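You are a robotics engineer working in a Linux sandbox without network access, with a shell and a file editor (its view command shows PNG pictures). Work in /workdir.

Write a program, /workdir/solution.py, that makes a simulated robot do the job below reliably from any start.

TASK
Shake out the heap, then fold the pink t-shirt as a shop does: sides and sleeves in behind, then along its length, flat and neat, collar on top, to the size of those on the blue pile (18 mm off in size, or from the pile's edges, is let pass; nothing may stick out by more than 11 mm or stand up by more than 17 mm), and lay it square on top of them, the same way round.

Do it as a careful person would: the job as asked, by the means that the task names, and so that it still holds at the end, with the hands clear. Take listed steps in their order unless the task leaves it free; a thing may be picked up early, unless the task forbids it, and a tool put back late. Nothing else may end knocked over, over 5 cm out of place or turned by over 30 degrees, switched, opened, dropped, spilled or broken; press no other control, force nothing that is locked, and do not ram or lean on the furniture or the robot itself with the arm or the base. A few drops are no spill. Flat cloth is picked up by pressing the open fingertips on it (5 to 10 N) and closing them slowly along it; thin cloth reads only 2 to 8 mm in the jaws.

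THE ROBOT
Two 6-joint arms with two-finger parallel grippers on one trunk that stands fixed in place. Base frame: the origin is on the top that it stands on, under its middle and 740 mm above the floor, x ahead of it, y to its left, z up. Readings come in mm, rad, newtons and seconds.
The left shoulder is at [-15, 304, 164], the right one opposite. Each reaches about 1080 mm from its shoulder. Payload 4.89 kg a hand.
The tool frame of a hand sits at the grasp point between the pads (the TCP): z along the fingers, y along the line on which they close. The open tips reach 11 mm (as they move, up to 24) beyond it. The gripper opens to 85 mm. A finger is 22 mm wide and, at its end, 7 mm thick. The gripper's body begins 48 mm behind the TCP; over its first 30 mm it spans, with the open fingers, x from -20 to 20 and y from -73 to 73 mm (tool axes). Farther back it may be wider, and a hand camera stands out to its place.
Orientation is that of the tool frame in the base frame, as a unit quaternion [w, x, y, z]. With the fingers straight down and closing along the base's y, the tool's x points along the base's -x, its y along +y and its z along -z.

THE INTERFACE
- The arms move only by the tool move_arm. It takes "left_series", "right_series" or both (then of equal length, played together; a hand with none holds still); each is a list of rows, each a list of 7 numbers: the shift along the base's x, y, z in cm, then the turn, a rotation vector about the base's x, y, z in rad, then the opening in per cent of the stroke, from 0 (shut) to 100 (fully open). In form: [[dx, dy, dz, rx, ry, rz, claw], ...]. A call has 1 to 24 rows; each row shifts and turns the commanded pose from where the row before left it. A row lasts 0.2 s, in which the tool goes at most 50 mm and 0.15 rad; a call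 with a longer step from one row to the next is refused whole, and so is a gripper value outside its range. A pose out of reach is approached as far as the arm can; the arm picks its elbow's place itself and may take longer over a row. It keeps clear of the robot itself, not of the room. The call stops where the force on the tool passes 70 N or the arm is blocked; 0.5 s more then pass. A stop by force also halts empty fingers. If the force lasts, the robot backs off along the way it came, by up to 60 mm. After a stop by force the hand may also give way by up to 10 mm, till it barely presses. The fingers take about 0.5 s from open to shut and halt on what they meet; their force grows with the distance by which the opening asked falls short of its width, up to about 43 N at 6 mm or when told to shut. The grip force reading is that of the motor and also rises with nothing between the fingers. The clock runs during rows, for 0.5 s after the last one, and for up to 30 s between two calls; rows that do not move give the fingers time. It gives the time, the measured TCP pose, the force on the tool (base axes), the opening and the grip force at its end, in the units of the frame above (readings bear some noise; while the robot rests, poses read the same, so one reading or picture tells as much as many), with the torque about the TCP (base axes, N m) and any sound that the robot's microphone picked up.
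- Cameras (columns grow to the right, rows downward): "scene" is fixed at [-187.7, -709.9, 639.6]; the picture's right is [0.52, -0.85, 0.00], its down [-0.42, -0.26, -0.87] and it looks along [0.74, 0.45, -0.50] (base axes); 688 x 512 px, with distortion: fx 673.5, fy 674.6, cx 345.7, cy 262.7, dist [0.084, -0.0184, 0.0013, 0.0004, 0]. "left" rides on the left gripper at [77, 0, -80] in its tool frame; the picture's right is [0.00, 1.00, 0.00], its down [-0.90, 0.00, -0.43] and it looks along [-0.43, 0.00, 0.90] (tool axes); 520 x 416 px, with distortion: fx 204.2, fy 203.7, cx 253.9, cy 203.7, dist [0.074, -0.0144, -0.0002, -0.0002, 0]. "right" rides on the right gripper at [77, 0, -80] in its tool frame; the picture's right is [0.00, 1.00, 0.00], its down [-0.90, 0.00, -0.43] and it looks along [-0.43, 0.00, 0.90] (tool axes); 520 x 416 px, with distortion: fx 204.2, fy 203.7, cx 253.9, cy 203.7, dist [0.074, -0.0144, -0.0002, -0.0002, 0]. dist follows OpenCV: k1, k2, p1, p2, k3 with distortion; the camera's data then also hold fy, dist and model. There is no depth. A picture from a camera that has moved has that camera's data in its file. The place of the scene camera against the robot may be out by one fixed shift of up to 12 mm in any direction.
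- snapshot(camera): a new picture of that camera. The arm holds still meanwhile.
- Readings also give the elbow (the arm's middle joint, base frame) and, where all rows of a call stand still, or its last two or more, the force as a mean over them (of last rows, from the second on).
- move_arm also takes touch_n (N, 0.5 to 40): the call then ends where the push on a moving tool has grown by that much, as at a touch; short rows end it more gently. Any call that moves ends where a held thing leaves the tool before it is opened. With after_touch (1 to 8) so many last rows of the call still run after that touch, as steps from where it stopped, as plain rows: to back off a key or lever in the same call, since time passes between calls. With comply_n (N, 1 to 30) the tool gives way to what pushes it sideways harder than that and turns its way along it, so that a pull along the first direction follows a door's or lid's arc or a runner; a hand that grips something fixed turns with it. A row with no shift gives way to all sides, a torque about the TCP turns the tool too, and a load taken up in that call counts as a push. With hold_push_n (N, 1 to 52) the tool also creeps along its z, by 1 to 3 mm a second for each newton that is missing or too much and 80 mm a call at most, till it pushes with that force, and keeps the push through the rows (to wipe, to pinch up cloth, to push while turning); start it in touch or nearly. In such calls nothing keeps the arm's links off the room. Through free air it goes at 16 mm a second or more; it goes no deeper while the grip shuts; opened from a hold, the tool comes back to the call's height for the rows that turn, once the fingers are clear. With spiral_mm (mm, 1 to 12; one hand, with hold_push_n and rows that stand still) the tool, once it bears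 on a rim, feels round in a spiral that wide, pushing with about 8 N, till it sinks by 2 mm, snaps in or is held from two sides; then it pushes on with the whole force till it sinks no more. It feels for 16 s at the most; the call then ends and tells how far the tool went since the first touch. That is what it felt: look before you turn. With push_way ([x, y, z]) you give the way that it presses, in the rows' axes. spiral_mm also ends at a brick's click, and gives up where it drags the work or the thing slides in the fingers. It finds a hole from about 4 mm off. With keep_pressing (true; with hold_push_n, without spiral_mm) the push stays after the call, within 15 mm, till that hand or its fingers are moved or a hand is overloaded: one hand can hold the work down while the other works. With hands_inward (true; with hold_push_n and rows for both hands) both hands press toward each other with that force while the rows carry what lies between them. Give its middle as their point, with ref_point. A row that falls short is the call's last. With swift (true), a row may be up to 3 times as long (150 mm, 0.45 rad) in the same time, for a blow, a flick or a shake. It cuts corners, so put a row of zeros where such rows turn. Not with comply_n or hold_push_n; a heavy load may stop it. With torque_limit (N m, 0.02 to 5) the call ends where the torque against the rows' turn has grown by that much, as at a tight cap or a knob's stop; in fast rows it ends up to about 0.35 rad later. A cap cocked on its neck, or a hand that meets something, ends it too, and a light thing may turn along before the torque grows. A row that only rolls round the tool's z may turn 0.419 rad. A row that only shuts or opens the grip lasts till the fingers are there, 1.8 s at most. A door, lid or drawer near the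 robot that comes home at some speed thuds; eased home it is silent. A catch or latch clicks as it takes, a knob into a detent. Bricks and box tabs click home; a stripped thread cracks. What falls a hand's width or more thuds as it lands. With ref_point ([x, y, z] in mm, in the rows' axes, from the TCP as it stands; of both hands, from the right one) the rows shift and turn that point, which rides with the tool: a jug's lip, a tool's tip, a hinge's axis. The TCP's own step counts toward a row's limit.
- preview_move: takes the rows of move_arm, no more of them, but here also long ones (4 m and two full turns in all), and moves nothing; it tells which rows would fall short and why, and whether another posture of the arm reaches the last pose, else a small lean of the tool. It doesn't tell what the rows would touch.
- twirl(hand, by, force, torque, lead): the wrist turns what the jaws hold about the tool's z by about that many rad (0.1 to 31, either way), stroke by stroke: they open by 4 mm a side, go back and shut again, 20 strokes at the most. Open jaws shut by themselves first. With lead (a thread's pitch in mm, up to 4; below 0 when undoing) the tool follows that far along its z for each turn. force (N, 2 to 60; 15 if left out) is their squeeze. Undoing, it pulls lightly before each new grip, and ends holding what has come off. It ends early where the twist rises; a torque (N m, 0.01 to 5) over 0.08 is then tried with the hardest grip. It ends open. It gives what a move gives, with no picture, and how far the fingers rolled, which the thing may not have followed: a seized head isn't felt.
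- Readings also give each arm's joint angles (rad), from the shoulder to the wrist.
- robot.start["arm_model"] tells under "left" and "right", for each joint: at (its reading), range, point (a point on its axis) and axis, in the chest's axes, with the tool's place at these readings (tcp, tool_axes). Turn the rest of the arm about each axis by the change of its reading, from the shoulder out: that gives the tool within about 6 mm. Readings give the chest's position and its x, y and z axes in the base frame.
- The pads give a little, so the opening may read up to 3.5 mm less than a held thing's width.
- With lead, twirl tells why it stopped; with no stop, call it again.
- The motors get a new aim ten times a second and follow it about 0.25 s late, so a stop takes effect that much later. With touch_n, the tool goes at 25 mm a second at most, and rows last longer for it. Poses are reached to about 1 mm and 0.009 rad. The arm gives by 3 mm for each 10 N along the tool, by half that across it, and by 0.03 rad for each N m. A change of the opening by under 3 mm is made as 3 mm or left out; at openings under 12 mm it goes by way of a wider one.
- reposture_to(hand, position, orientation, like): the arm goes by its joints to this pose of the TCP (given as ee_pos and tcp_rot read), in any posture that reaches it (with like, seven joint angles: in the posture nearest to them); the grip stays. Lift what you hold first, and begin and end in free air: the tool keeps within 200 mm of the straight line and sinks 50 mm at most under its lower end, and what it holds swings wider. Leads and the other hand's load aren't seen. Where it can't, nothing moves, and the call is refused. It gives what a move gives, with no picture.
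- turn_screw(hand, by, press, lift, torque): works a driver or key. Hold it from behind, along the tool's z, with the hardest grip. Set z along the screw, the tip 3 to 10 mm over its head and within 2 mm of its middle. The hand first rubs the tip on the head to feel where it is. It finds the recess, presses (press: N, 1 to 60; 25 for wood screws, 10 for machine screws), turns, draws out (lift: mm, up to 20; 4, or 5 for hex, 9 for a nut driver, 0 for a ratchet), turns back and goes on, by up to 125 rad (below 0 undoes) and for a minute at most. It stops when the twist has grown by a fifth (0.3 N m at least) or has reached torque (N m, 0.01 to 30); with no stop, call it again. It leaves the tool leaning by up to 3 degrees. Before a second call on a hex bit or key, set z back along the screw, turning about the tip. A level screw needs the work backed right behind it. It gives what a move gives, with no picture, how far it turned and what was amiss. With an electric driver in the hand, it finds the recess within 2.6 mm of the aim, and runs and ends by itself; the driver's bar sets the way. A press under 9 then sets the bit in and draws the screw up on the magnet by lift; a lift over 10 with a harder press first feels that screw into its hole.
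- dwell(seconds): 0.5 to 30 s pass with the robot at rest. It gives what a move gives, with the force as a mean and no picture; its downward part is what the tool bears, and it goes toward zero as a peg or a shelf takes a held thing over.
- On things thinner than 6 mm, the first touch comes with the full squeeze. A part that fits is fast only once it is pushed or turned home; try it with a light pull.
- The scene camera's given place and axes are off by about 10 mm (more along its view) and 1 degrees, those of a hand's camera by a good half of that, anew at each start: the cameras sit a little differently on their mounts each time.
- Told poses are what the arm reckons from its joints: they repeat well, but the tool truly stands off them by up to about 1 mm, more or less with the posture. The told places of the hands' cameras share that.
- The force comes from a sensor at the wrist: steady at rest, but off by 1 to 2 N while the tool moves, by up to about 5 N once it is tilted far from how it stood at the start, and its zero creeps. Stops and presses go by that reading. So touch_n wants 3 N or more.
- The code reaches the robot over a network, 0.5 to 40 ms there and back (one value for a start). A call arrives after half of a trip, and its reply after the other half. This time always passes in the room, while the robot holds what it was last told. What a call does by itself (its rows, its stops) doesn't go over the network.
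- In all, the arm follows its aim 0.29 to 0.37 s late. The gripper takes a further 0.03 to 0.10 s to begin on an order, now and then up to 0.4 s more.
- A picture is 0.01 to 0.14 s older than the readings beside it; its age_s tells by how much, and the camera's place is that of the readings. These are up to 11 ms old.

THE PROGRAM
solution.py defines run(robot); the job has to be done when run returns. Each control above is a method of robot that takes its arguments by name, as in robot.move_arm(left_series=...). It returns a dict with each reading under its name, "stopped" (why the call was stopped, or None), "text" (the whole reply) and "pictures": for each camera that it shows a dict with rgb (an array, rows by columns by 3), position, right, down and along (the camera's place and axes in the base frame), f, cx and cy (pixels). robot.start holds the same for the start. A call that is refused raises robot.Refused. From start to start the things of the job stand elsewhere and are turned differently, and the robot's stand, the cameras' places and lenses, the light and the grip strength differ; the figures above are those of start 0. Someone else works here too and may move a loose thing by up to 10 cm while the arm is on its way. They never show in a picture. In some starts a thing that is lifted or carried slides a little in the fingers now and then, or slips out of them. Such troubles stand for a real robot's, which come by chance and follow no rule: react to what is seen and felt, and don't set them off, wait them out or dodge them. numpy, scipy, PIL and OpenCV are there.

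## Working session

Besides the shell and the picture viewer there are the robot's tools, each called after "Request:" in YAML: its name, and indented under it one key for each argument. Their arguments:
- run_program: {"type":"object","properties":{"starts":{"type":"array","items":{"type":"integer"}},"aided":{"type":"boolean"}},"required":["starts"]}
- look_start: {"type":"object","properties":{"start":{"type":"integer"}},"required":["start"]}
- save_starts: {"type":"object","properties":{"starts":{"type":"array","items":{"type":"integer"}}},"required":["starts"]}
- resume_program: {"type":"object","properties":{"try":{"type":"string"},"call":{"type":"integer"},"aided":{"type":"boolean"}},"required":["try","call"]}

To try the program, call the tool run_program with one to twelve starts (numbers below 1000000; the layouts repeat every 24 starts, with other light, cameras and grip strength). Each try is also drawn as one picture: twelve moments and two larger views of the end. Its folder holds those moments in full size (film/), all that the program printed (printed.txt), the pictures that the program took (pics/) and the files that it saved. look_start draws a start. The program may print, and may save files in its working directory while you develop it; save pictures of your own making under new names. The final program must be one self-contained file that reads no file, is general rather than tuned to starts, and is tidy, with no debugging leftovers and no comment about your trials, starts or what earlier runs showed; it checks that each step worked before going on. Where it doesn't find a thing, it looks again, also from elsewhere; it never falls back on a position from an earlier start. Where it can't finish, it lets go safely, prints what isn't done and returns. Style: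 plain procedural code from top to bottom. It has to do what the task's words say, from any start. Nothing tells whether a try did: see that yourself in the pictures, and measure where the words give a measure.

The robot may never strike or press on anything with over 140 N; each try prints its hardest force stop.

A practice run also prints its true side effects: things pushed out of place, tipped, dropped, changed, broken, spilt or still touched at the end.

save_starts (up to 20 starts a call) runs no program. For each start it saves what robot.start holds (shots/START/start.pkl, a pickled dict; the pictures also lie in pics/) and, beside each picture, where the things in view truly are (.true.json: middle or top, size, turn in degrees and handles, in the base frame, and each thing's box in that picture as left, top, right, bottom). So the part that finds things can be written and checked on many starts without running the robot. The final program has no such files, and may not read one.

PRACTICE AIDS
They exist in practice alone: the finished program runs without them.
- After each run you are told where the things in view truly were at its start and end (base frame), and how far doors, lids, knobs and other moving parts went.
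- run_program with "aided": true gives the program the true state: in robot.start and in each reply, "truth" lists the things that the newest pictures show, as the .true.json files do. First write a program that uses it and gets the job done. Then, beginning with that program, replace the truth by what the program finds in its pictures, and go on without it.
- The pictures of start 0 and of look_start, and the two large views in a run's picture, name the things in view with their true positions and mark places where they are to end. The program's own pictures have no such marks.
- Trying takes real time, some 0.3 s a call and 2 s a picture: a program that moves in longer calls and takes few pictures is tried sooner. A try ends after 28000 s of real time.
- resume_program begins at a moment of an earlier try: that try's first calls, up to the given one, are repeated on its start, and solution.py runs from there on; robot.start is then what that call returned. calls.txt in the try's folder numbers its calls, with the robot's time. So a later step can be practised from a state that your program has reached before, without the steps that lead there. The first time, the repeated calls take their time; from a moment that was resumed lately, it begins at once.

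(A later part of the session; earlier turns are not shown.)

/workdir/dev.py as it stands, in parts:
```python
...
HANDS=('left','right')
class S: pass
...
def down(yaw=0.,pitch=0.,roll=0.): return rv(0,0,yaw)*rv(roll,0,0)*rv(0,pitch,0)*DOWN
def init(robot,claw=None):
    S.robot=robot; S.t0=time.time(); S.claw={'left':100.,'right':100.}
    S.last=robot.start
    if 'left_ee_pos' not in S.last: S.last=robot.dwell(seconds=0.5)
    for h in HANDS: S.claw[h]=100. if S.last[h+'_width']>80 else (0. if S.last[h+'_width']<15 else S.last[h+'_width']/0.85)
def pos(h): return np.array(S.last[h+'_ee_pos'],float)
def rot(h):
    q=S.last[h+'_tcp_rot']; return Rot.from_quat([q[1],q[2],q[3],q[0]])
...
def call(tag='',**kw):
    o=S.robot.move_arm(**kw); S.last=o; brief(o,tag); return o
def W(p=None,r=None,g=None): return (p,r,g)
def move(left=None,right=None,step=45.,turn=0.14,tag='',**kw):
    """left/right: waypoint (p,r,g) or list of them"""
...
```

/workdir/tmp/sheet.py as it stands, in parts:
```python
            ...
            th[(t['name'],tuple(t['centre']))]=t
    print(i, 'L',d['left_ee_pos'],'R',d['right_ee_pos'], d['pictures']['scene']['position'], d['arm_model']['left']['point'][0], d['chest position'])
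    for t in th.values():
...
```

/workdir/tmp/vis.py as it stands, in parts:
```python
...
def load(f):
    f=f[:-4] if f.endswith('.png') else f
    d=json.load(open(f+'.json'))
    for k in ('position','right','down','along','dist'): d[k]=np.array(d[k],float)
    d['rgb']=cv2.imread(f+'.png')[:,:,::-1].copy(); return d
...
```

View /workdir/tmp/m.png

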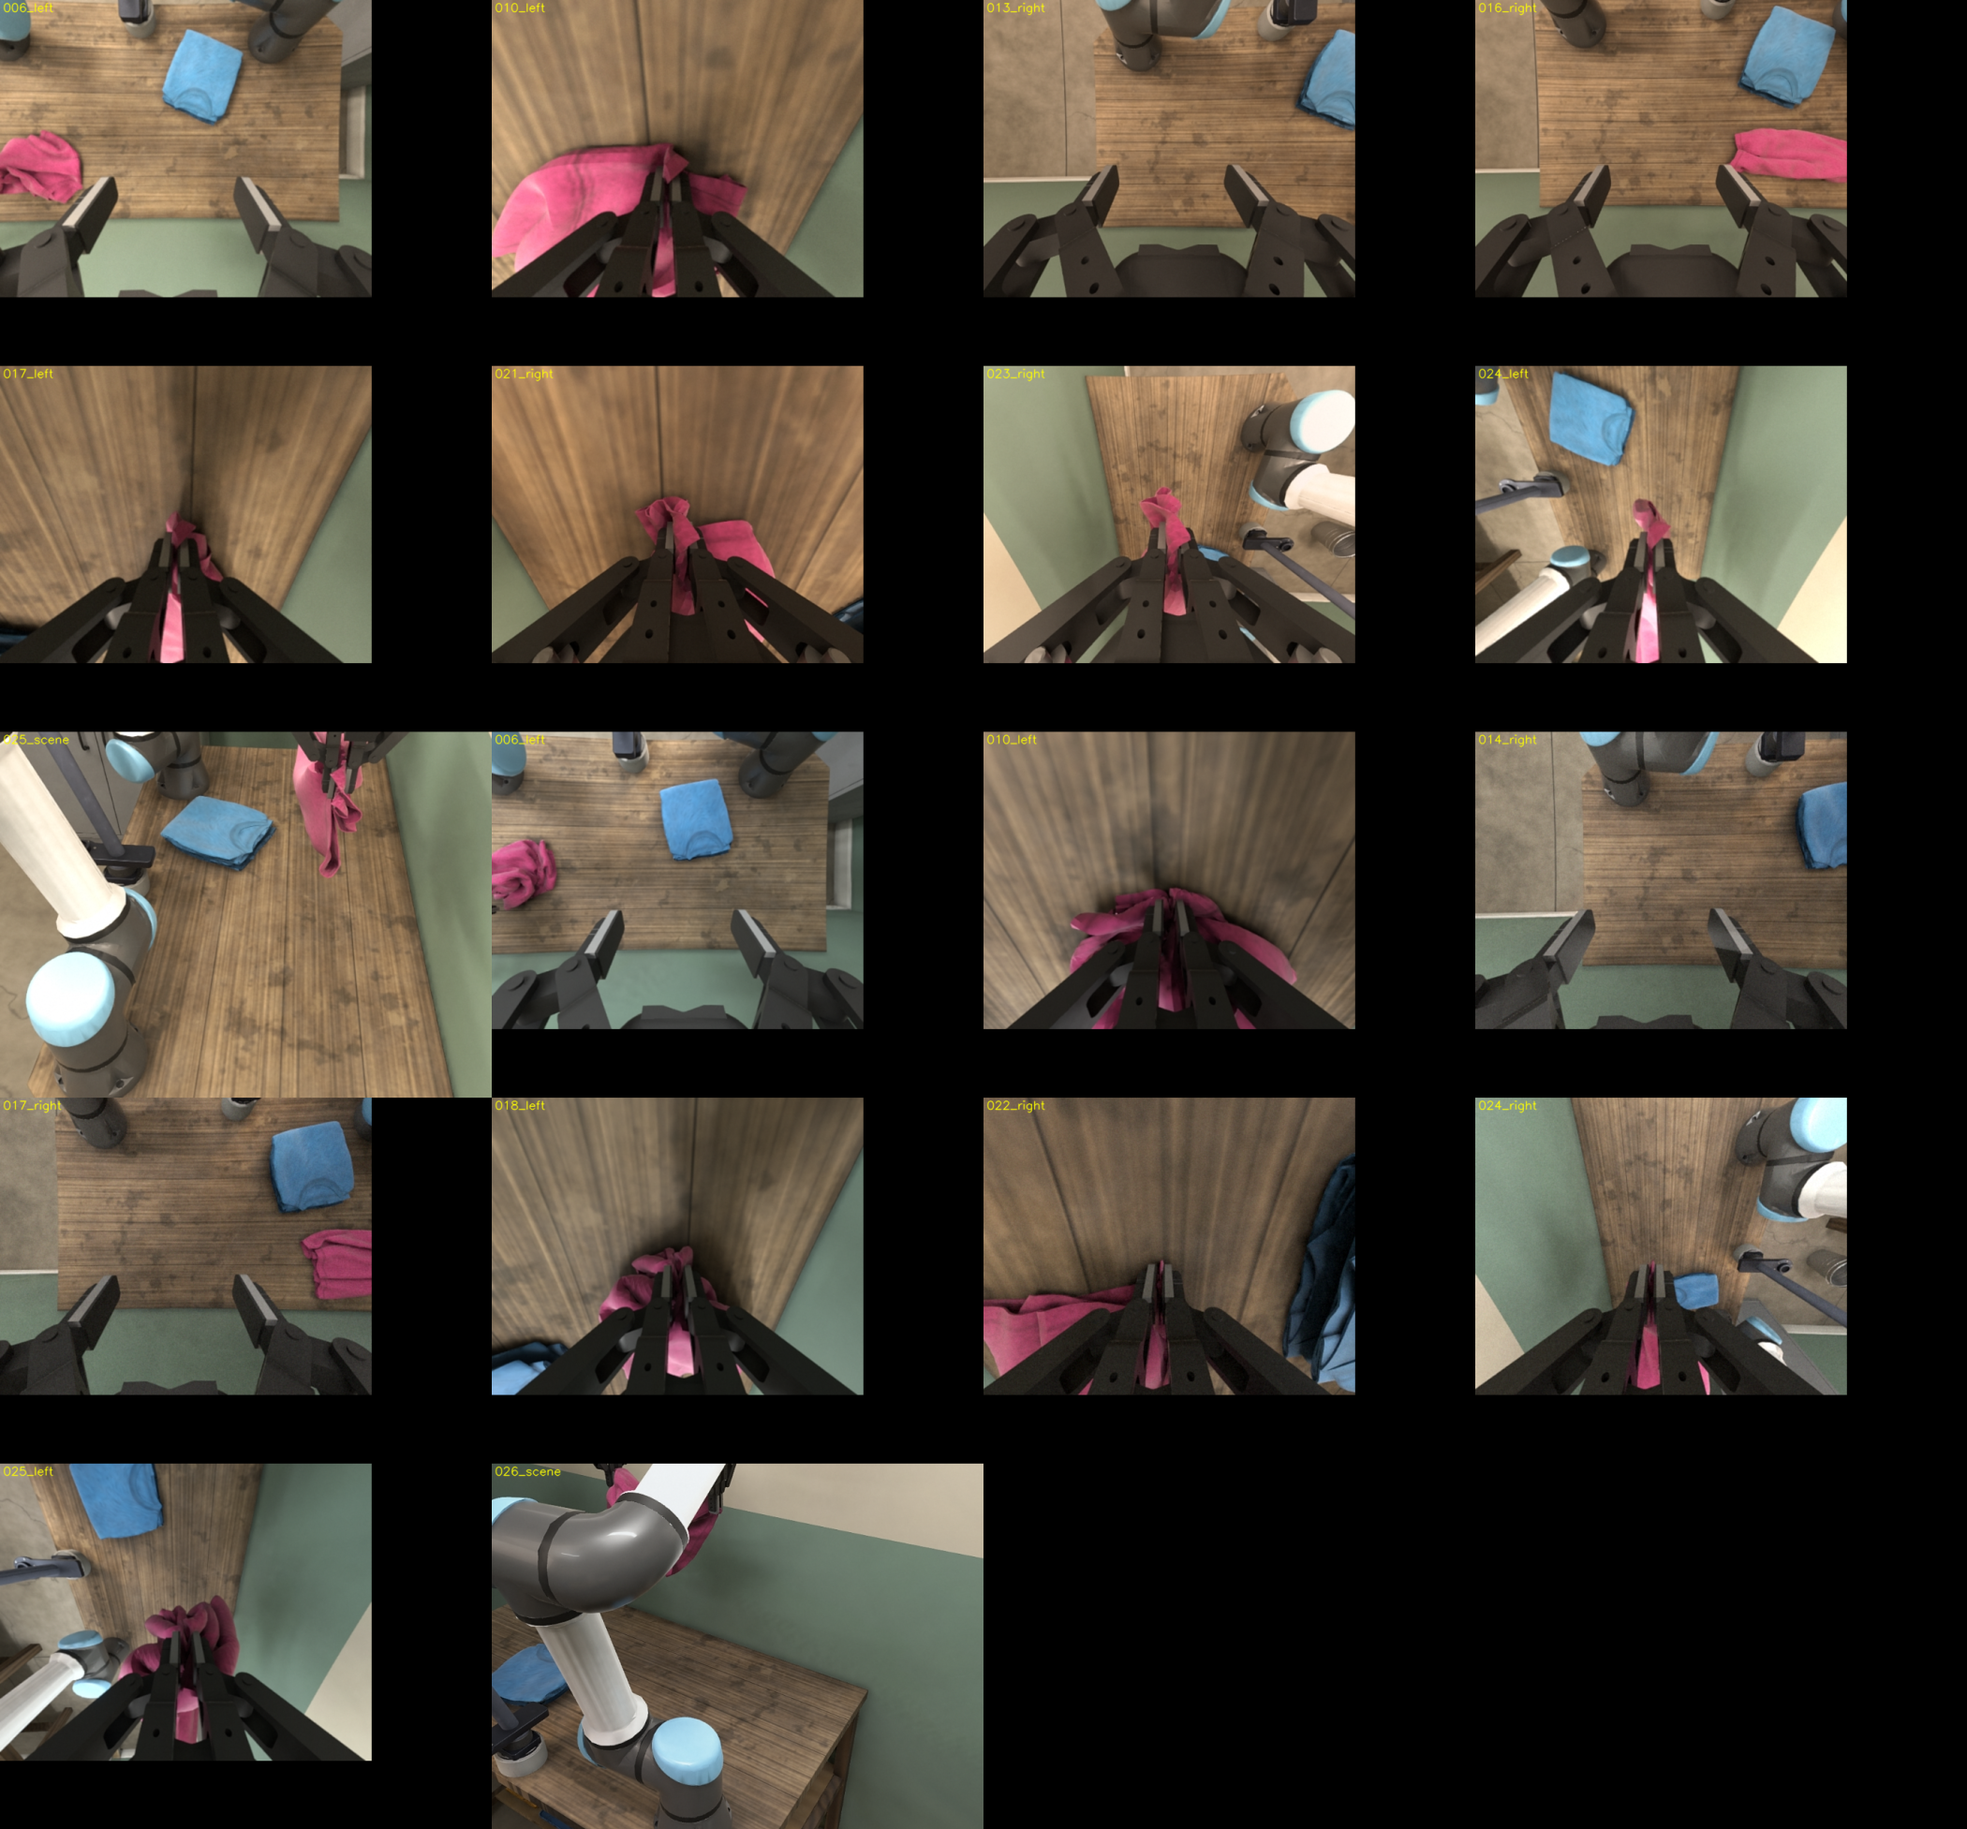

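```bash
cd /workdir; cat > solution.py <<'E'
import sys, os
sys.path.insert(0,'/workdir')
from dev import *
H=np.pi/2
def run(robot):
    init(robot)
    move(right=W([450,-520,300],down(),100), left=W([480,300,60],down(-H),100))
    for w in (85,60,40,20,0):
        g=w/0.85
        z=24-57.15+np.sqrt(57.15**2-(w/2-6)**2)
        move(left=W([480,300,z+8],g=g)); move(left=W([480,300,z-2]),tag=f'w{w} z{z:.1f}')
        move(left=W([480,300,z-4]),tag=f'w{w} z{z:.1f}')
        move(left=W([480,300,z+20]))
    # timing of fingers
    move(left=W(g=70))
    call('quick',left_series=[[0,0,0.01,0,0,0,0]])
    call('open',left_series=[[0,0,0.01,0,0,0,50]])
    call('open-only',left_series=[[0,0,0,0,0,0,80]])
    call('still',left_series=[[0,0,0,0,0,0,80]])
    move(left=W([450,250,300],down()),right=W([450,-300,300],down()),step=100,swift=True)
    call('still',left_series=[[0,0,0,0,0,0,80]])
    def prev(h,P,R):
        w=(R*rot(h).inv()).as_rotvec(); d=(np.array(P,float)-pos(h))/10
        up=max(0,-d[2]-0)
        rows=[[d[0],d[1],max(d[2],0),*w,50],[0,0,min(d[2],0),0,0,0,50]]
        return robot.preview_move(**{h+'_series':[[float(v) for v in r] for r in rows]})
    o=prev('right',[150,-400,25],down()); print(o)
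    o=prev('right',[350,-400,25],down()); print(o)
    res={}
    for h in HANDS:
        for z in (25,450):
          for x in (120,170,220,270,320):
            for y in ((-550,-480,-410,-340,-270,-200,-130,-60) if h=='right' else (-340,-270,-200,-130,-60,100,200,300)):
                o=prev(h,[x,y,z],down()); res[h,z,x,y]=o['text']
    pickle.dump(res,open('reach.pkl','wb'))
    print(time.time()-S.t0)
E
```

```text
(no output)
```

Request:
run_program:
  starts: [14]

```text
start 14: the program ran to its end; ended at 34 s after 190 calls; force stops 0; side effects: none; picture: runs/008_start14/film.png
truly, at the start (base frame, mm): pink t-shirt middle [416.0, -316.0, 35.0], its own corners (two of the hem, then the upper outer ends) [[335.0, -315.0, 2.0], [410.0, -294.0, 1.0], [436.0, -414.0, 1.0], [352.0, -246.0, 3.0]], the middle of its top edge [510.0, -365.0, 2.0], 17% lying open; folded blue t-shirt middle [212.0, 79.0, 31.0], turned -80.0 degrees; folded blue t-shirt middle [223.0, 92.0, 10.0], turned -82.0 degrees
truly, at the end (base frame, mm): pink t-shirt middle [416.0, -316.0, 35.0], its own corners (two of the hem, then the upper outer ends) [[335.0, -315.0, 2.0], [410.0, -294.0, 1.0], [436.0, -414.0, 1.0], [352.0, -246.0, 3.0]], the middle of its top edge [510.0, -365.0, 2.0], 17% lying open; folded blue t-shirt middle [212.0, 79.0, 31.0], turned -80.0 degrees; folded blue t-shirt middle [223.0, 92.0, 10.0], turned -82.0 degrees
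ded pose is now the measured one ['stopped in row 1 (left hand): the held thing left the tool; the commanded pose is now the measured one']
[31s t=16.5]  L[479.8 299.9  32.2] F[ 0.3 -0.4 -0.2] w19.6 g0.0 R[ 450.3 -519.7  300.2] F[ 0.8 -0.2 -1. ] w85.2 g0.1  
[32s t=17.4] w20 z23.9 L[479.9 300.   23.7] F[-1.3 -0.3  6.1] w20.0 g1.2 R[ 450.3 -519.7  300.1] F[ 0.7 -0.5 -1.3] w85.2 g0.0  
[34s t=18.3] w20 z23.9 L[480.2 300.   23.6] F[-3.5 -0.5 17.4] w20.4 g2.2 R[ 450.3 -519.8  300.2] F[ 0.7 -0.4 -0.9] w85.2 g0.1  
[36s t=19.2]  L[479.9 300.   37.2] F[ 0.4 -0.1 -0.6] w19.6 g0.1 R[ 450.3 -519.8  300.1] F[ 0.9 -0.3 -0.8] w85.2 g0.0  
[38s t=20.8]  L[480.1 299.8  32.2] F[ 0.3 -0.2  0. ] w0.0 g23.7 R[ 450.3 -519.7  300.1] F[ 0.8 -0.3 -1.3] w85.2 g0.1  
[41s t=21.6] w0 z23.7 L[479.6 300.4  23.5] F[-1.2 -1.   5.1] w0.0 g23.1 R[ 450.3 -519.7  300.2] F[ 0.8 -0.4 -1.3] w85.2 g0.0  
[42s t=22.5] w0 z23.7 L[479.7 300.4  23.4] F[-7.5  1.7 15.9] w0.0 g23.5 R[ 450.3 -519.8  300.2] F[ 0.8 -0.4 -1.5] w85.2 g0.0  
[44s t=23.4]  L[481.1 299.4  38.6] F[ 0.3 -0.4 -0.6] w0.0 g23.3 R[ 450.3 -519.7  300.1] F[ 0.8 -0.5 -1.3] w85.2 g0.1  
[46s t=24.7]  L[481.1 299.3  38.7] F[ 0.5 -0.4 -0.6] w59.6 g0.1 R[ 450.3 -519.7  300.1] F[ 1.  -0.1 -1.1] w85.2 g0.0  
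[48s t=26.0] quick L[481.1 299.3  38.6] F[ 0.3 -0.5 -0.4] w0.0 g23.7 R[ 450.3 -519.7  300.1] F[ 1.  -0.3 -1.2] w85.2 g0.1  
[51s t=27.3] open L[481.1 299.3  38.6] F[ 0.  -0.3 -0.6] w42.4 g0.1 R[ 450.3 -519.7  300.1] F[ 0.9 -0.1 -1.2] w85.2 g0.1  
[53s t=28.4] open-only L[481.1 299.3  38.6] F[ 0.1 -0.4 -0.3] w68.4 g0.0 R[ 450.3 -519.7  300.1] F[ 0.9 -0.5 -1.3] w85.2 g0.0  
[55s t=29.3] still L[481.1 299.3  38.6] F[ 0.3 -0.7 -0.1] w68.4 g0.1 R[ 450.3 -519.7  300.1] F[ 0.9 -0.5 -1.3] w85.2 g0.0  
[62s t=32.4]  L[449.6 251.1 300.5] F[ 0.3 -0.1 -0.8] w59.2 g0.0 R[ 450.1 -300.2  300. ] F[ 0.3 -0.6 -0.1] w85.2 g0.0  
[65s t=33.5] still L[449.6 251.1 300.5] F[ 0.3  0.  -0.6] w68.4 g0.1 R[ 450.1 -300.5  300.1] F[ 0.4 -0.9 -0.1] w85.2 g0.0  
{'stopped': None, 'text': "right hand would fall short: row 1, 2 (row 1: the arm can't take that pose from this posture; short by 47.0 mm and 0.0 rad; no clear posture reaches the last pose from here)", 'right hand would fall short': "row 1, 2 (row 1: the arm can't take that pose from this posture; short by 47.0 mm and 0.0 rad; no clear posture reaches the last pose from here)", 'pictures': {}}
{'stopped': None, 'text': 'every row is in reach', 'every row is in reach': '', 'pictures': {}}
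106.26793050765991
```

```bash
cd /workdir; head -17 runs/008_start14/printed.txt | sed 's/R\[.*g0\.[0-9]//' | cut -c1-200; python3 - <<'E'
import pickle,re
r=pickle.load(open('runs/008_start14/reach.pkl','rb'))
for h in ('right','left'):
  for z in (25,450):
    print(h,z)
    ys=sorted({k[3] for k in r if k[0]==h}); print('    ',*[f'{y:8d}' for y in ys])
    for x in (120,170,220,270,320):
        row=[]
        for y in ys:
            t=r[h,z,x,y]
            if t.startswith('every'): row.append('ok')
            else:
                m=re.search(r'short by ([\d.]+)',t); row.append(('oth' if 'other arm' in t else 'body' if 'body' in t else 'self' if 'itself' in t else 'jnt' if 'joint' in t else 'x')+str(int(float(m.group(1)))))
        print(x,' ',*[f'{s:>8}' for s in row])
print({re.sub(r'[\d.]+','',t) for t in r.values()})
E
```

```text
[6s t=3.1]  L[480.3 300.2  59.4] F[ 0.2 -0.2  0. ] w85.2 g0.1   
[8s t=4.3]  L[479.7 299.6  18.9] F[ 0.4 -0.3 -0.3] w85.2 g0.1   
[10s t=5.2] w85 z10.8 L[480.  299.6  10.2] F[-1.2 -0.1  4.9] w85.2 g0.0   
[12s t=6.1] w85 z10.8 L[480.2 299.6  10. ] F[-4.3 -4.7 14.8] w85.6 g0.6   
[14s t=7.0]  L[480.4 300.7  26. ] F[-0.1 -0.2 -0.1] w85.2 g0.0   
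[17s t=8.6]  L[479.2 300.4  27.1] F[ 0.2 -0.2 -0.3] w60.4 g0.1   
[18s t=9.5] w60 z18.7 L[480.5 299.7  18.1] F[-0.4  0.2  5.1] w60.8 g0.6   
[20s t=10.4] w60 z18.7 L[480.9 299.7  17.8] F[-1.7  0.2 13.1] w61.6 g3.5   
[22s t=11.2]  L[479.2 300.3  33.9] F[ 0.2  0.1 -0.3] w60.4 g0.1  stopped in row 1 (left hand): the held thing left the tool; the commanded pose is now the measured one ['stopped in row 1 (left hand): 
[24s t=12.1]  L[479.8 299.9  31. ] F[0.2 0.2 0.3] w40.4 g0.1   
[25s t=13.0] w40 z22.3 L[479.9 299.9  21.8] F[-0.8 -0.1  5.9] w40.8 g1.0   
[27s t=14.8] w40 z22.3 L[480.2 299.9  21.9] F[-4.9 -2.1 15.4] w40.0 g4.5   
[29s t=15.6]  L[480.  299.8  36.3] F[ 0.7 -0.1 -0.5] w38.4 g0.1  stopped in row 1 (left hand): the held thing left the tool; the commanded pose is now the measured one ['stopped in row 1 (left hand): 
[31s t=16.5]  L[479.8 299.9  32.2] F[ 0.3 -0.4 -0.2] w19.6 g0.0   
[32s t=17.4] w20 z23.9 L[479.9 300.   23.7] F[-1.3 -0.3  6.1] w20.0 g1.2   
[34s t=18.3] w20 z23.9 L[480.2 300.   23.6] F[-3.5 -0.5 17.4] w20.4 g2.2   
[36s t=19.2]  L[479.9 300.   37.2] F[ 0.4 -0.1 -0.6] w19.6 g0.1   
right 25
         -550     -480     -410     -340     -270     -200     -130      -60
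120    body139  body110   body78      x42  body182   body26       ok       ok
170    body215   body66   body34  body236  body129    body6       ok       ok
220    body133   body16  body221  body129   body76       ok       ok       ok
270      body6   body34   body40   body52       ok       ok       ok       ok
320         ok       ok       ok       ok       ok       ok       ok       ok
right 450
         -550     -480     -410     -340     -270     -200     -130      -60
120         ok      x88      x83      x46       ok       ok       ok       ok
170         ok      x16      x26       ok       ok       ok       ok       ok
220         ok       ok       ok       ok       ok       ok       ok       ok
270         ok       ok       ok       ok       ok       ok       ok       ok
320         ok       ok       ok       ok       ok       ok       ok       ok
left 25
         -340     -270     -200     -130      -60      100      200      300
120      oth68    oth40   oth248       ok       ok       ok   body26  body240
170       oth4   oth194   oth143       ok       ok       ok    body7  body187
220      oth14   oth118       ok       ok       ok       ok       ok  body115
270     oth131    oth52       ok       ok       ok       ok       ok   body11
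320     oth128    oth58       ok       ok       ok       ok       ok       ok
left 450
         -340     -270     -200     -130      -60      100      200      300
120      oth63    oth58    oth20       ok       ok       ok       ok       ok
170      jnt32       ok       ok       ok       ok       ok       ok       ok
220     oth112       ok       ok       ok       ok       ok       ok       ok
270     oth138    oth79       ok       ok       ok       ok       ok       ok
320     oth138    oth78    oth14       ok       ok       ok       ok       ok
{"right hand would fall short: row ,  (row : the arm can't take that pose from this posture; short by  mm and  rad; no clear posture reaches the last pose from here; it does with the tool turned by [, , ] rad about the base axes)", "right hand would fall short: row  (row : the arm would meet the robot's body; short by  mm and  rad; no clear posture reaches the last pose from here; it does with the tool turned by [-, , ] rad about the base axes)", "right hand would fall short: row ,  (row : the arm would meet the robot's body; short by  mm and  rad; no clear posture reaches the last pose from here)", 'left hand would fall short: row ,  (row : the arm would meet the other arm; short by  mm and  rad; no clear posture reaches the last pose from here; it does with the tool turned by [, , ] rad about the base axes)', 'left hand would fall short: row  (row : the arm would meet the other arm; short by  mm and  rad; no clear posture reaches the last pose from here; it does with the tool turned by [, , ] rad about the base axes)', "left hand would fall short: row  (row : the arm would meet the robot's body; short by  mm and  rad; no clear posture reaches the last pose from here; it does with the tool turned by [, , ] rad about the base axes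)", "right hand would fall short: row ,  (row : the arm would meet the robot's body; short by  mm and  rad; no clear posture reaches the last pose from here; it does with the tool turned by [-, , ] rad about the base axes)", 'left hand would fall short: row  (row : the arm would meet the other arm; short by  mm and  rad; no clear posture reaches the last pose from here; it does with the tool turned by [-, , ] rad about the base axes)', "left hand would fall short: row  (row : the arm would meet the robot's body; short by  mm and  rad; no clear posture reaches the last pose from here)", "left hand would fall short: row  (row : the arm would meet the robot's body; short by  mm and  rad; no clear posture reaches the last pose from here; it does with the tool turned by [-, , ] rad about the base axes)", 'left hand would fall short: row ,  (row : the arm would meet the other arm; short by  mm and  rad; another posture of the arm reaches the last pose)', "right hand would fall short: row  (row : the arm would meet the robot's body; short by  mm and  rad; no clear posture reaches the last pose from here)", "right hand would fall short: row ,  (row : the arm can't take that pose from this posture; short by  mm and  rad; no clear posture reaches the last pose from here)", "right hand would fall short: row ,  (row : the arm can't take that pose from this posture; short by  mm and  rad; no clear posture reaches the last pose from here; it does with the tool turned by [-, , ] rad about the base axes)", 'every row is in reach', 'left hand would fall short: row  (row : the arm would meet the other arm; short by  mm and  rad; no clear posture reaches the last pose from here)', 'left hand would fall short: row ,  (row : joint  at its end ( is at the shoulder); short by  mm and  rad; no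 clear posture reaches the last pose from here; it does with the tool turned by [-, , ] rad about the base axes)', 'left hand would fall short: row ,  (row : the arm would meet the other arm; short by  mm and  rad; no clear posture reaches the last pose from here)', 'left hand would fall short: row ,  (row : the arm would meet the other arm; short by  mm and  rad; no clear posture reaches the last pose from here; it does with the tool turned by [-, , ] rad about the base axes)', "right hand would fall short: row  (row : the arm would meet the robot's body; short by  mm and  rad; no clear posture reaches the last pose from here; it does with the tool turned by [-, -, ] rad about the base axes)"}
```

```bash
cd /workdir; cat > dev.py <<'E'
import numpy as np, cv2, time, pickle, os, re
from scipy.spatial.transform import Rotation as Rot
np.set_printoptions(precision=1,suppress=True,linewidth=200)
DOWN = Rot.from_matrix(np.diag([-1.,1,-1]))
HANDS=('left','right'); SIDE={'left':1,'right':-1}; OTHER={'left':'right','right':'left'}
H=np.pi/2
class S: pass
def start_no():
    m=re.search(r'start(\d+)',os.getcwd()); return int(m.group(1)) if m else 0
def rv(*a): return Rot.from_rotvec(np.array(a,float))
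def down(yaw=0.,pitch=0.): return rv(0,0,yaw)*rv(0,pitch,0)*DOWN
def unit(v): v=np.asarray(v,float); return v/max(np.linalg.norm(v),1e-9)
def pos(h): return np.array(S.last[h+'_ee_pos'],float)
def rot(h):
    q=S.last[h+'_tcp_rot']; return Rot.from_quat([q[1],q[2],q[3],q[0]])
def force(h): return np.array(S.last[h+'_contact_force'],float)
def init(robot):
    S.robot=robot; S.t0=time.time(); S.truth=robot.start.get('truth'); S.n=0
    S.last=robot.start
    if 'left_ee_pos' not in S.last: S.last=robot.dwell(seconds=0.5)
    S.gap={h:(0. if S.last[h+'_width']<18 else min(85.,S.last[h+'_width'])) for h in HANDS}
    S.aim={h:(pos(h),rot(h)) for h in HANDS}
def brief(o,tag=''):
    s=f"[{time.time()-S.t0:.0f}s t={o['time']}] {tag}"
    for h in HANDS: s+=f" {h[0].upper()}{np.round(o[h+'_ee_pos']).astype(int)} F{np.array(o[h+'_contact_force'])} w{o[h+'_width']} g{o[h+'_finger_force']}"
    ex=[l for l in o['text'].split('\n') if not l.startswith(('time','left_','right_','chest','left joints allow','right joints allow'))]
    print(s,ex or '',flush=True)
def W(p=None,r=None,g=None,n=1): return (p,r,g,n)
def move(left=None,right=None,step=48.,tag='',**kw):
    ways={h:(w if isinstance(w,list) else [w]) for h,w in (('left',left),('right',right)) if w is not None}
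    poses={h:[] for h in ways}; cur={h:(*S.aim[h],S.gap[h]) for h in ways}
    turn=0.145*max(1,step/50)
    for k in range(max(len(w) for w in ways.values())):
        seg={}; n=1
        for h,w in ways.items():
            p,r,g,m=w[min(k,len(w)-1)]
            p=cur[h][0] if p is None else np.array(p,float); r=cur[h][1] if r is None else r; g=cur[h][2] if g is None else g
            seg[h]=(p,(r*cur[h][1].inv()).as_rotvec(),g)
            n=max(n,m if k<len(w) else 1,int(np.ceil(np.linalg.norm(p-cur[h][0])/step)),int(np.ceil(np.linalg.norm(seg[h][1])/turn)))
        for h in ways:
            p0,r0,_=cur[h]; p,w,g=seg[h]
            poses[h]+=[(p0+(p-p0)*(i+1)/n,Rot.from_rotvec(w*(i+1)/n)*r0,g) for i in range(n)]
            cur[h]=poses[h][-1]
    N=len(next(iter(poses.values())))
    for i in range(0,N,24):
        args={}
        for h in ways:
            rows=[]; p0,r0=S.aim[h]
            for j,(p,r,g) in enumerate(poses[h][i:i+24]):
                d=p-p0
                if np.linalg.norm(d)<0.05: d=np.array([0,0,0.1 if j%2 else -0.1]); p=p0+d
                rows.append([*map(float,d/10),*map(float,(r*r0.inv()).as_rotvec()),float(np.clip(g/0.85,0,100))]); p0,r0=p,r
            args[h+'_series']=rows; S.aim[h]=(p0,r0); S.gap[h]=g
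        if step>50: args['swift']=True
        o=S.last=S.robot.move_arm(**args,**kw); brief(o,tag)
        if o['stopped'] or 'out of reach' in o['text']:
            S.aim={h:(pos(h),rot(h)) for h in HANDS}
            return False
    return True
def snap(c):
    o=S.robot.snapshot(camera=c); S.truth=o.get('truth')
    p=o['pictures'][c]; p['hand']=c; p['gap']=S.gap.get(c); return p
def truth(show=True):
    for x in S.truth or []:
        if x['name'].startswith('pink'):
            if show: print('TRUTH',{k:np.round(v,2).tolist() for k,v in x.items() if k not in('box','name','corners')})
            return x
def tip(w): return 23.5-57.15+np.sqrt(57.15**2-(w/2-6)**2)
def pinch(spots,gap=50.,over=70.,base=0.,push=7.,pre=None):
    """spots: hand -> (xy, rot)"""
    ways={h:(pre or {}).get(h,[])+[W([*xy,max(over,base+50)],r,gap),W([*xy,base+tip(gap)+22])] for h,(xy,r) in spots.items()}
    if not move(**ways,step=80,tag='hover'): return {h:False for h in spots}
    zero={h:force(h)[2] for h in spots}
    move(**{h:W([*xy,base+tip(gap)+1],n=2) for h,(xy,r) in spots.items()},tag='press')
    ways={}
    for h,(xy,r) in spots.items():
        z=S.aim[h][0][2]+np.clip((force(h)[2]-zero[h]-push)/3.3,-3.5,12)-tip(gap)
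        gs=[gap,gap*0.75,gap*0.5,gap*0.25,0,0,0,0]
        ways[h]=[W([*xy,z+tip(gs[min(i+1,7)])],g=g) for i,g in enumerate(gs)]
    S.pending=ways
    return ways
def project(p,P):
    q=(np.asarray(P,float)-p['position'])@np.array([p['right'],p['down'],p['along']]).T
    z=np.maximum(q[...,2],1e-3); x=q[...,0]/z; y=q[...,1]/z
    k1,k2,p1,p2,k3=p['dist']; r2=np.minimum(x*x+y*y,3.5); s=1+k1*r2+k2*r2*r2+k3*r2**3
    return np.stack([p['f']*(x*s+2*p1*x*y+p2*(r2+2*x*x))+p['cx'], p['fy']*(y*s+p1*(r2+2*y*y)+2*p2*x*y)+p['cy']],-1)
X0,Y0,CELL=-80.,-660.,2.
GX,GY=np.meshgrid(np.arange(X0,720,CELL),np.arange(Y0,680,CELL),indexing='ij')
def pinkness(rgb):
    f=cv2.GaussianBlur(rgb.astype(np.float32),(0,0),0.7)
    return (f[...,0]+f[...,2]-2*f[...,1])/(f.sum(-1)+30)
def warp(p,im,z=4.):
    uv=project(p,np.stack([GX,GY,np.full(GX.shape,z)],-1)).astype(np.float32)
    return cv2.remap(im,uv[...,0],uv[...,1],cv2.INTER_LINEAR)
def pink_mask(pics,z=4.):
    m=np.zeros(GX.shape,bool)
    for p in pics: m|=warp(p,pinkness(p['rgb']),z)>0.15
    m=cv2.morphologyEx(m.astype(np.uint8),cv2.MORPH_OPEN,np.ones((3,3),np.uint8))
    n,lab,st,_=cv2.connectedComponentsWithStats(m)
    return lab==1+np.argmax(st[1:,4])
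def pts(m): return np.stack([GX[m],GY[m]],-1)
def save_ortho(name,p,marks=(),z=4.):
    im=warp(p,p['rgb'][:,:,::-1].copy(),z)
    for q in marks: cv2.drawMarker(im,(int((q[1]-Y0)/CELL),int((q[0]-X0)/CELL)),(0,255,255),0,9)
    t=truth(False)
    if t:
        for k,q in zip('ABCDn',t['own_corners']+[t['neck']]): cv2.putText(im,k,(int((q[1]-Y0)/CELL)-4,int((q[0]-X0)/CELL)+4),0,0.4,(255,255,255),1)
    S.n+=1; cv2.imwrite(f'o{S.n:02d}_{name}.png',im)
def far_end(m,frm,inset=16.):
    P=pts(m); t=P[np.argmax(np.linalg.norm(P-frm,axis=1))]
    c=P[np.linalg.norm(P-t,axis=1)<45].mean(0); v=unit(t-c)
    return t-inset*v,v
def inward(h,pitch=0.): return down(-SIDE[h]*H,pitch)
def draw_line(h,closing,length):
    s=SIDE[h]; o=OTHER[h]; p=S.aim[h][0]; zh=min(650,length+90); xl=480
    move(**{h:closing+[W([p[0],p[1],120]),W([450,s*20,zh],inward(h,-0.8))],
            o:[W(g=60)]*1+[W()]*(len(closing)-1)+[W([*S.aim[o][0][:2],130]),W([450,-s*400,330],inward(o),85)]},step=75,tag='lift')
    move(**{h:[W([450,s*20,zh-90]),W([450,s*20,zh]),W([450,s*20,zh-90]),W([450,s*20,zh],n=1),W(n=2)]},step=100,tag='shake')
    move(**{h:[W([xl,-s*20,zh-70]),W([xl,s*(length*0.45-20),zh*0.42],inward(h,-0.4)),W([xl,s*(length-40),50],inward(h))],
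            o:[W(),W(),W([xl,-s*130,380])]},step=75,tag='line')
    p=snap(o); truth(); m=pink_mask([p],8.)
    q,v=far_end(m,S.aim[h][0][:2]); save_ortho('line',p,[q]); print('end',q,v,'len',np.linalg.norm(q-S.aim[h][0][:2]))
    return q,v
def survey():
    move(left=[W([*S.aim['left'][0][:2],140]),W([430,330,350],down(),85)],right=[W([*S.aim['right'][0][:2],140]),W([400,-180,560],down(0,0.2),85)],step=110,tag='survey')
    p=snap('right'); truth(); save_ortho('survey',p); return p
E
cat > solution.py <<'E'
import sys, os
sys.path.insert(0,'/workdir')
from dev import *
def run(robot):
    init(robot)
    t=truth(); c=np.array(t['centre'][:2])
    move(right=[W([*c,220],inward('right'),85),W([*c,45])],left=W([450,350,330],inward('left')),step=90)
    q,v=draw_line('right',[W(g=g) for g in (68,51,34,17,0,0,0,0)],330)
    w=pinch({'left':(q,inward('left'))},gap=55,over=90)
    q,v=draw_line('left',w['left'],560)
    w=pinch({'right':(q,inward('right'))},gap=55,over=90)
    q,v=draw_line('right',w['right'],560)
    w=pinch({'left':(q,inward('left'))},gap=55,over=90)
    move(**w,tag='close')
    D=np.linalg.norm(S.aim['left'][0][:2]-S.aim['right'][0][:2]); yc=-170; print('span',D)
    def both(x,z,n=1): return dict(left=W([x,yc+D/2,z],n=n),right=W([x,yc-D/2,z],n=n))
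    def seq(*ws): return {h:[w[h] for w in ws] for h in HANDS}
    move(**seq(both(440,250),both(300,440),both(300,360),both(300,440),both(300,440,2)),step=80,tag='up')
    snap('left'); truth()
    move(**seq(both(300,340),both(450,170),both(580,40)),step=60,tag='lay')
    move(left=W(g=50,n=2),right=W(g=50,n=2))
    p=survey(); t=truth()
    C,Dd=sorted([np.array(a[:2]) for a in t['own_corners'][2:]],key=lambda a:-a[1])
    P=pts(pink_mask([p]))
    sp={}
    for h,a in (('left',C),('right',Dd)):
        v=unit(a-P[np.linalg.norm(P-a,axis=1)<45].mean(0)); sp[h]=(a-14*v,inward(h))
    w=pinch(sp,gap=45,over=120)
    move(**w,tag='close')
    D=400; yc=-130
    move(**seq(both(400,300),both(330,480)),step=70,tag='up')
    ok=move(**{h:W(S.aim[h][0]+[0,SIDE[h]*45,0]) for h in HANDS},touch_n=3.,tag='stretch')
    D=pos('left')[1]-pos('right')[1]; print('span',D)
    snap('left'); truth(); snap('scene')
    move(**seq(both(330,400),both(330,480),both(220,470),both(220,400),both(400,200),both(560,40)),step=70,tag='lay')
    move(left=W(g=50,n=2),right=W(g=50,n=2))
    p=survey()
E
```

```text
(no output)
```

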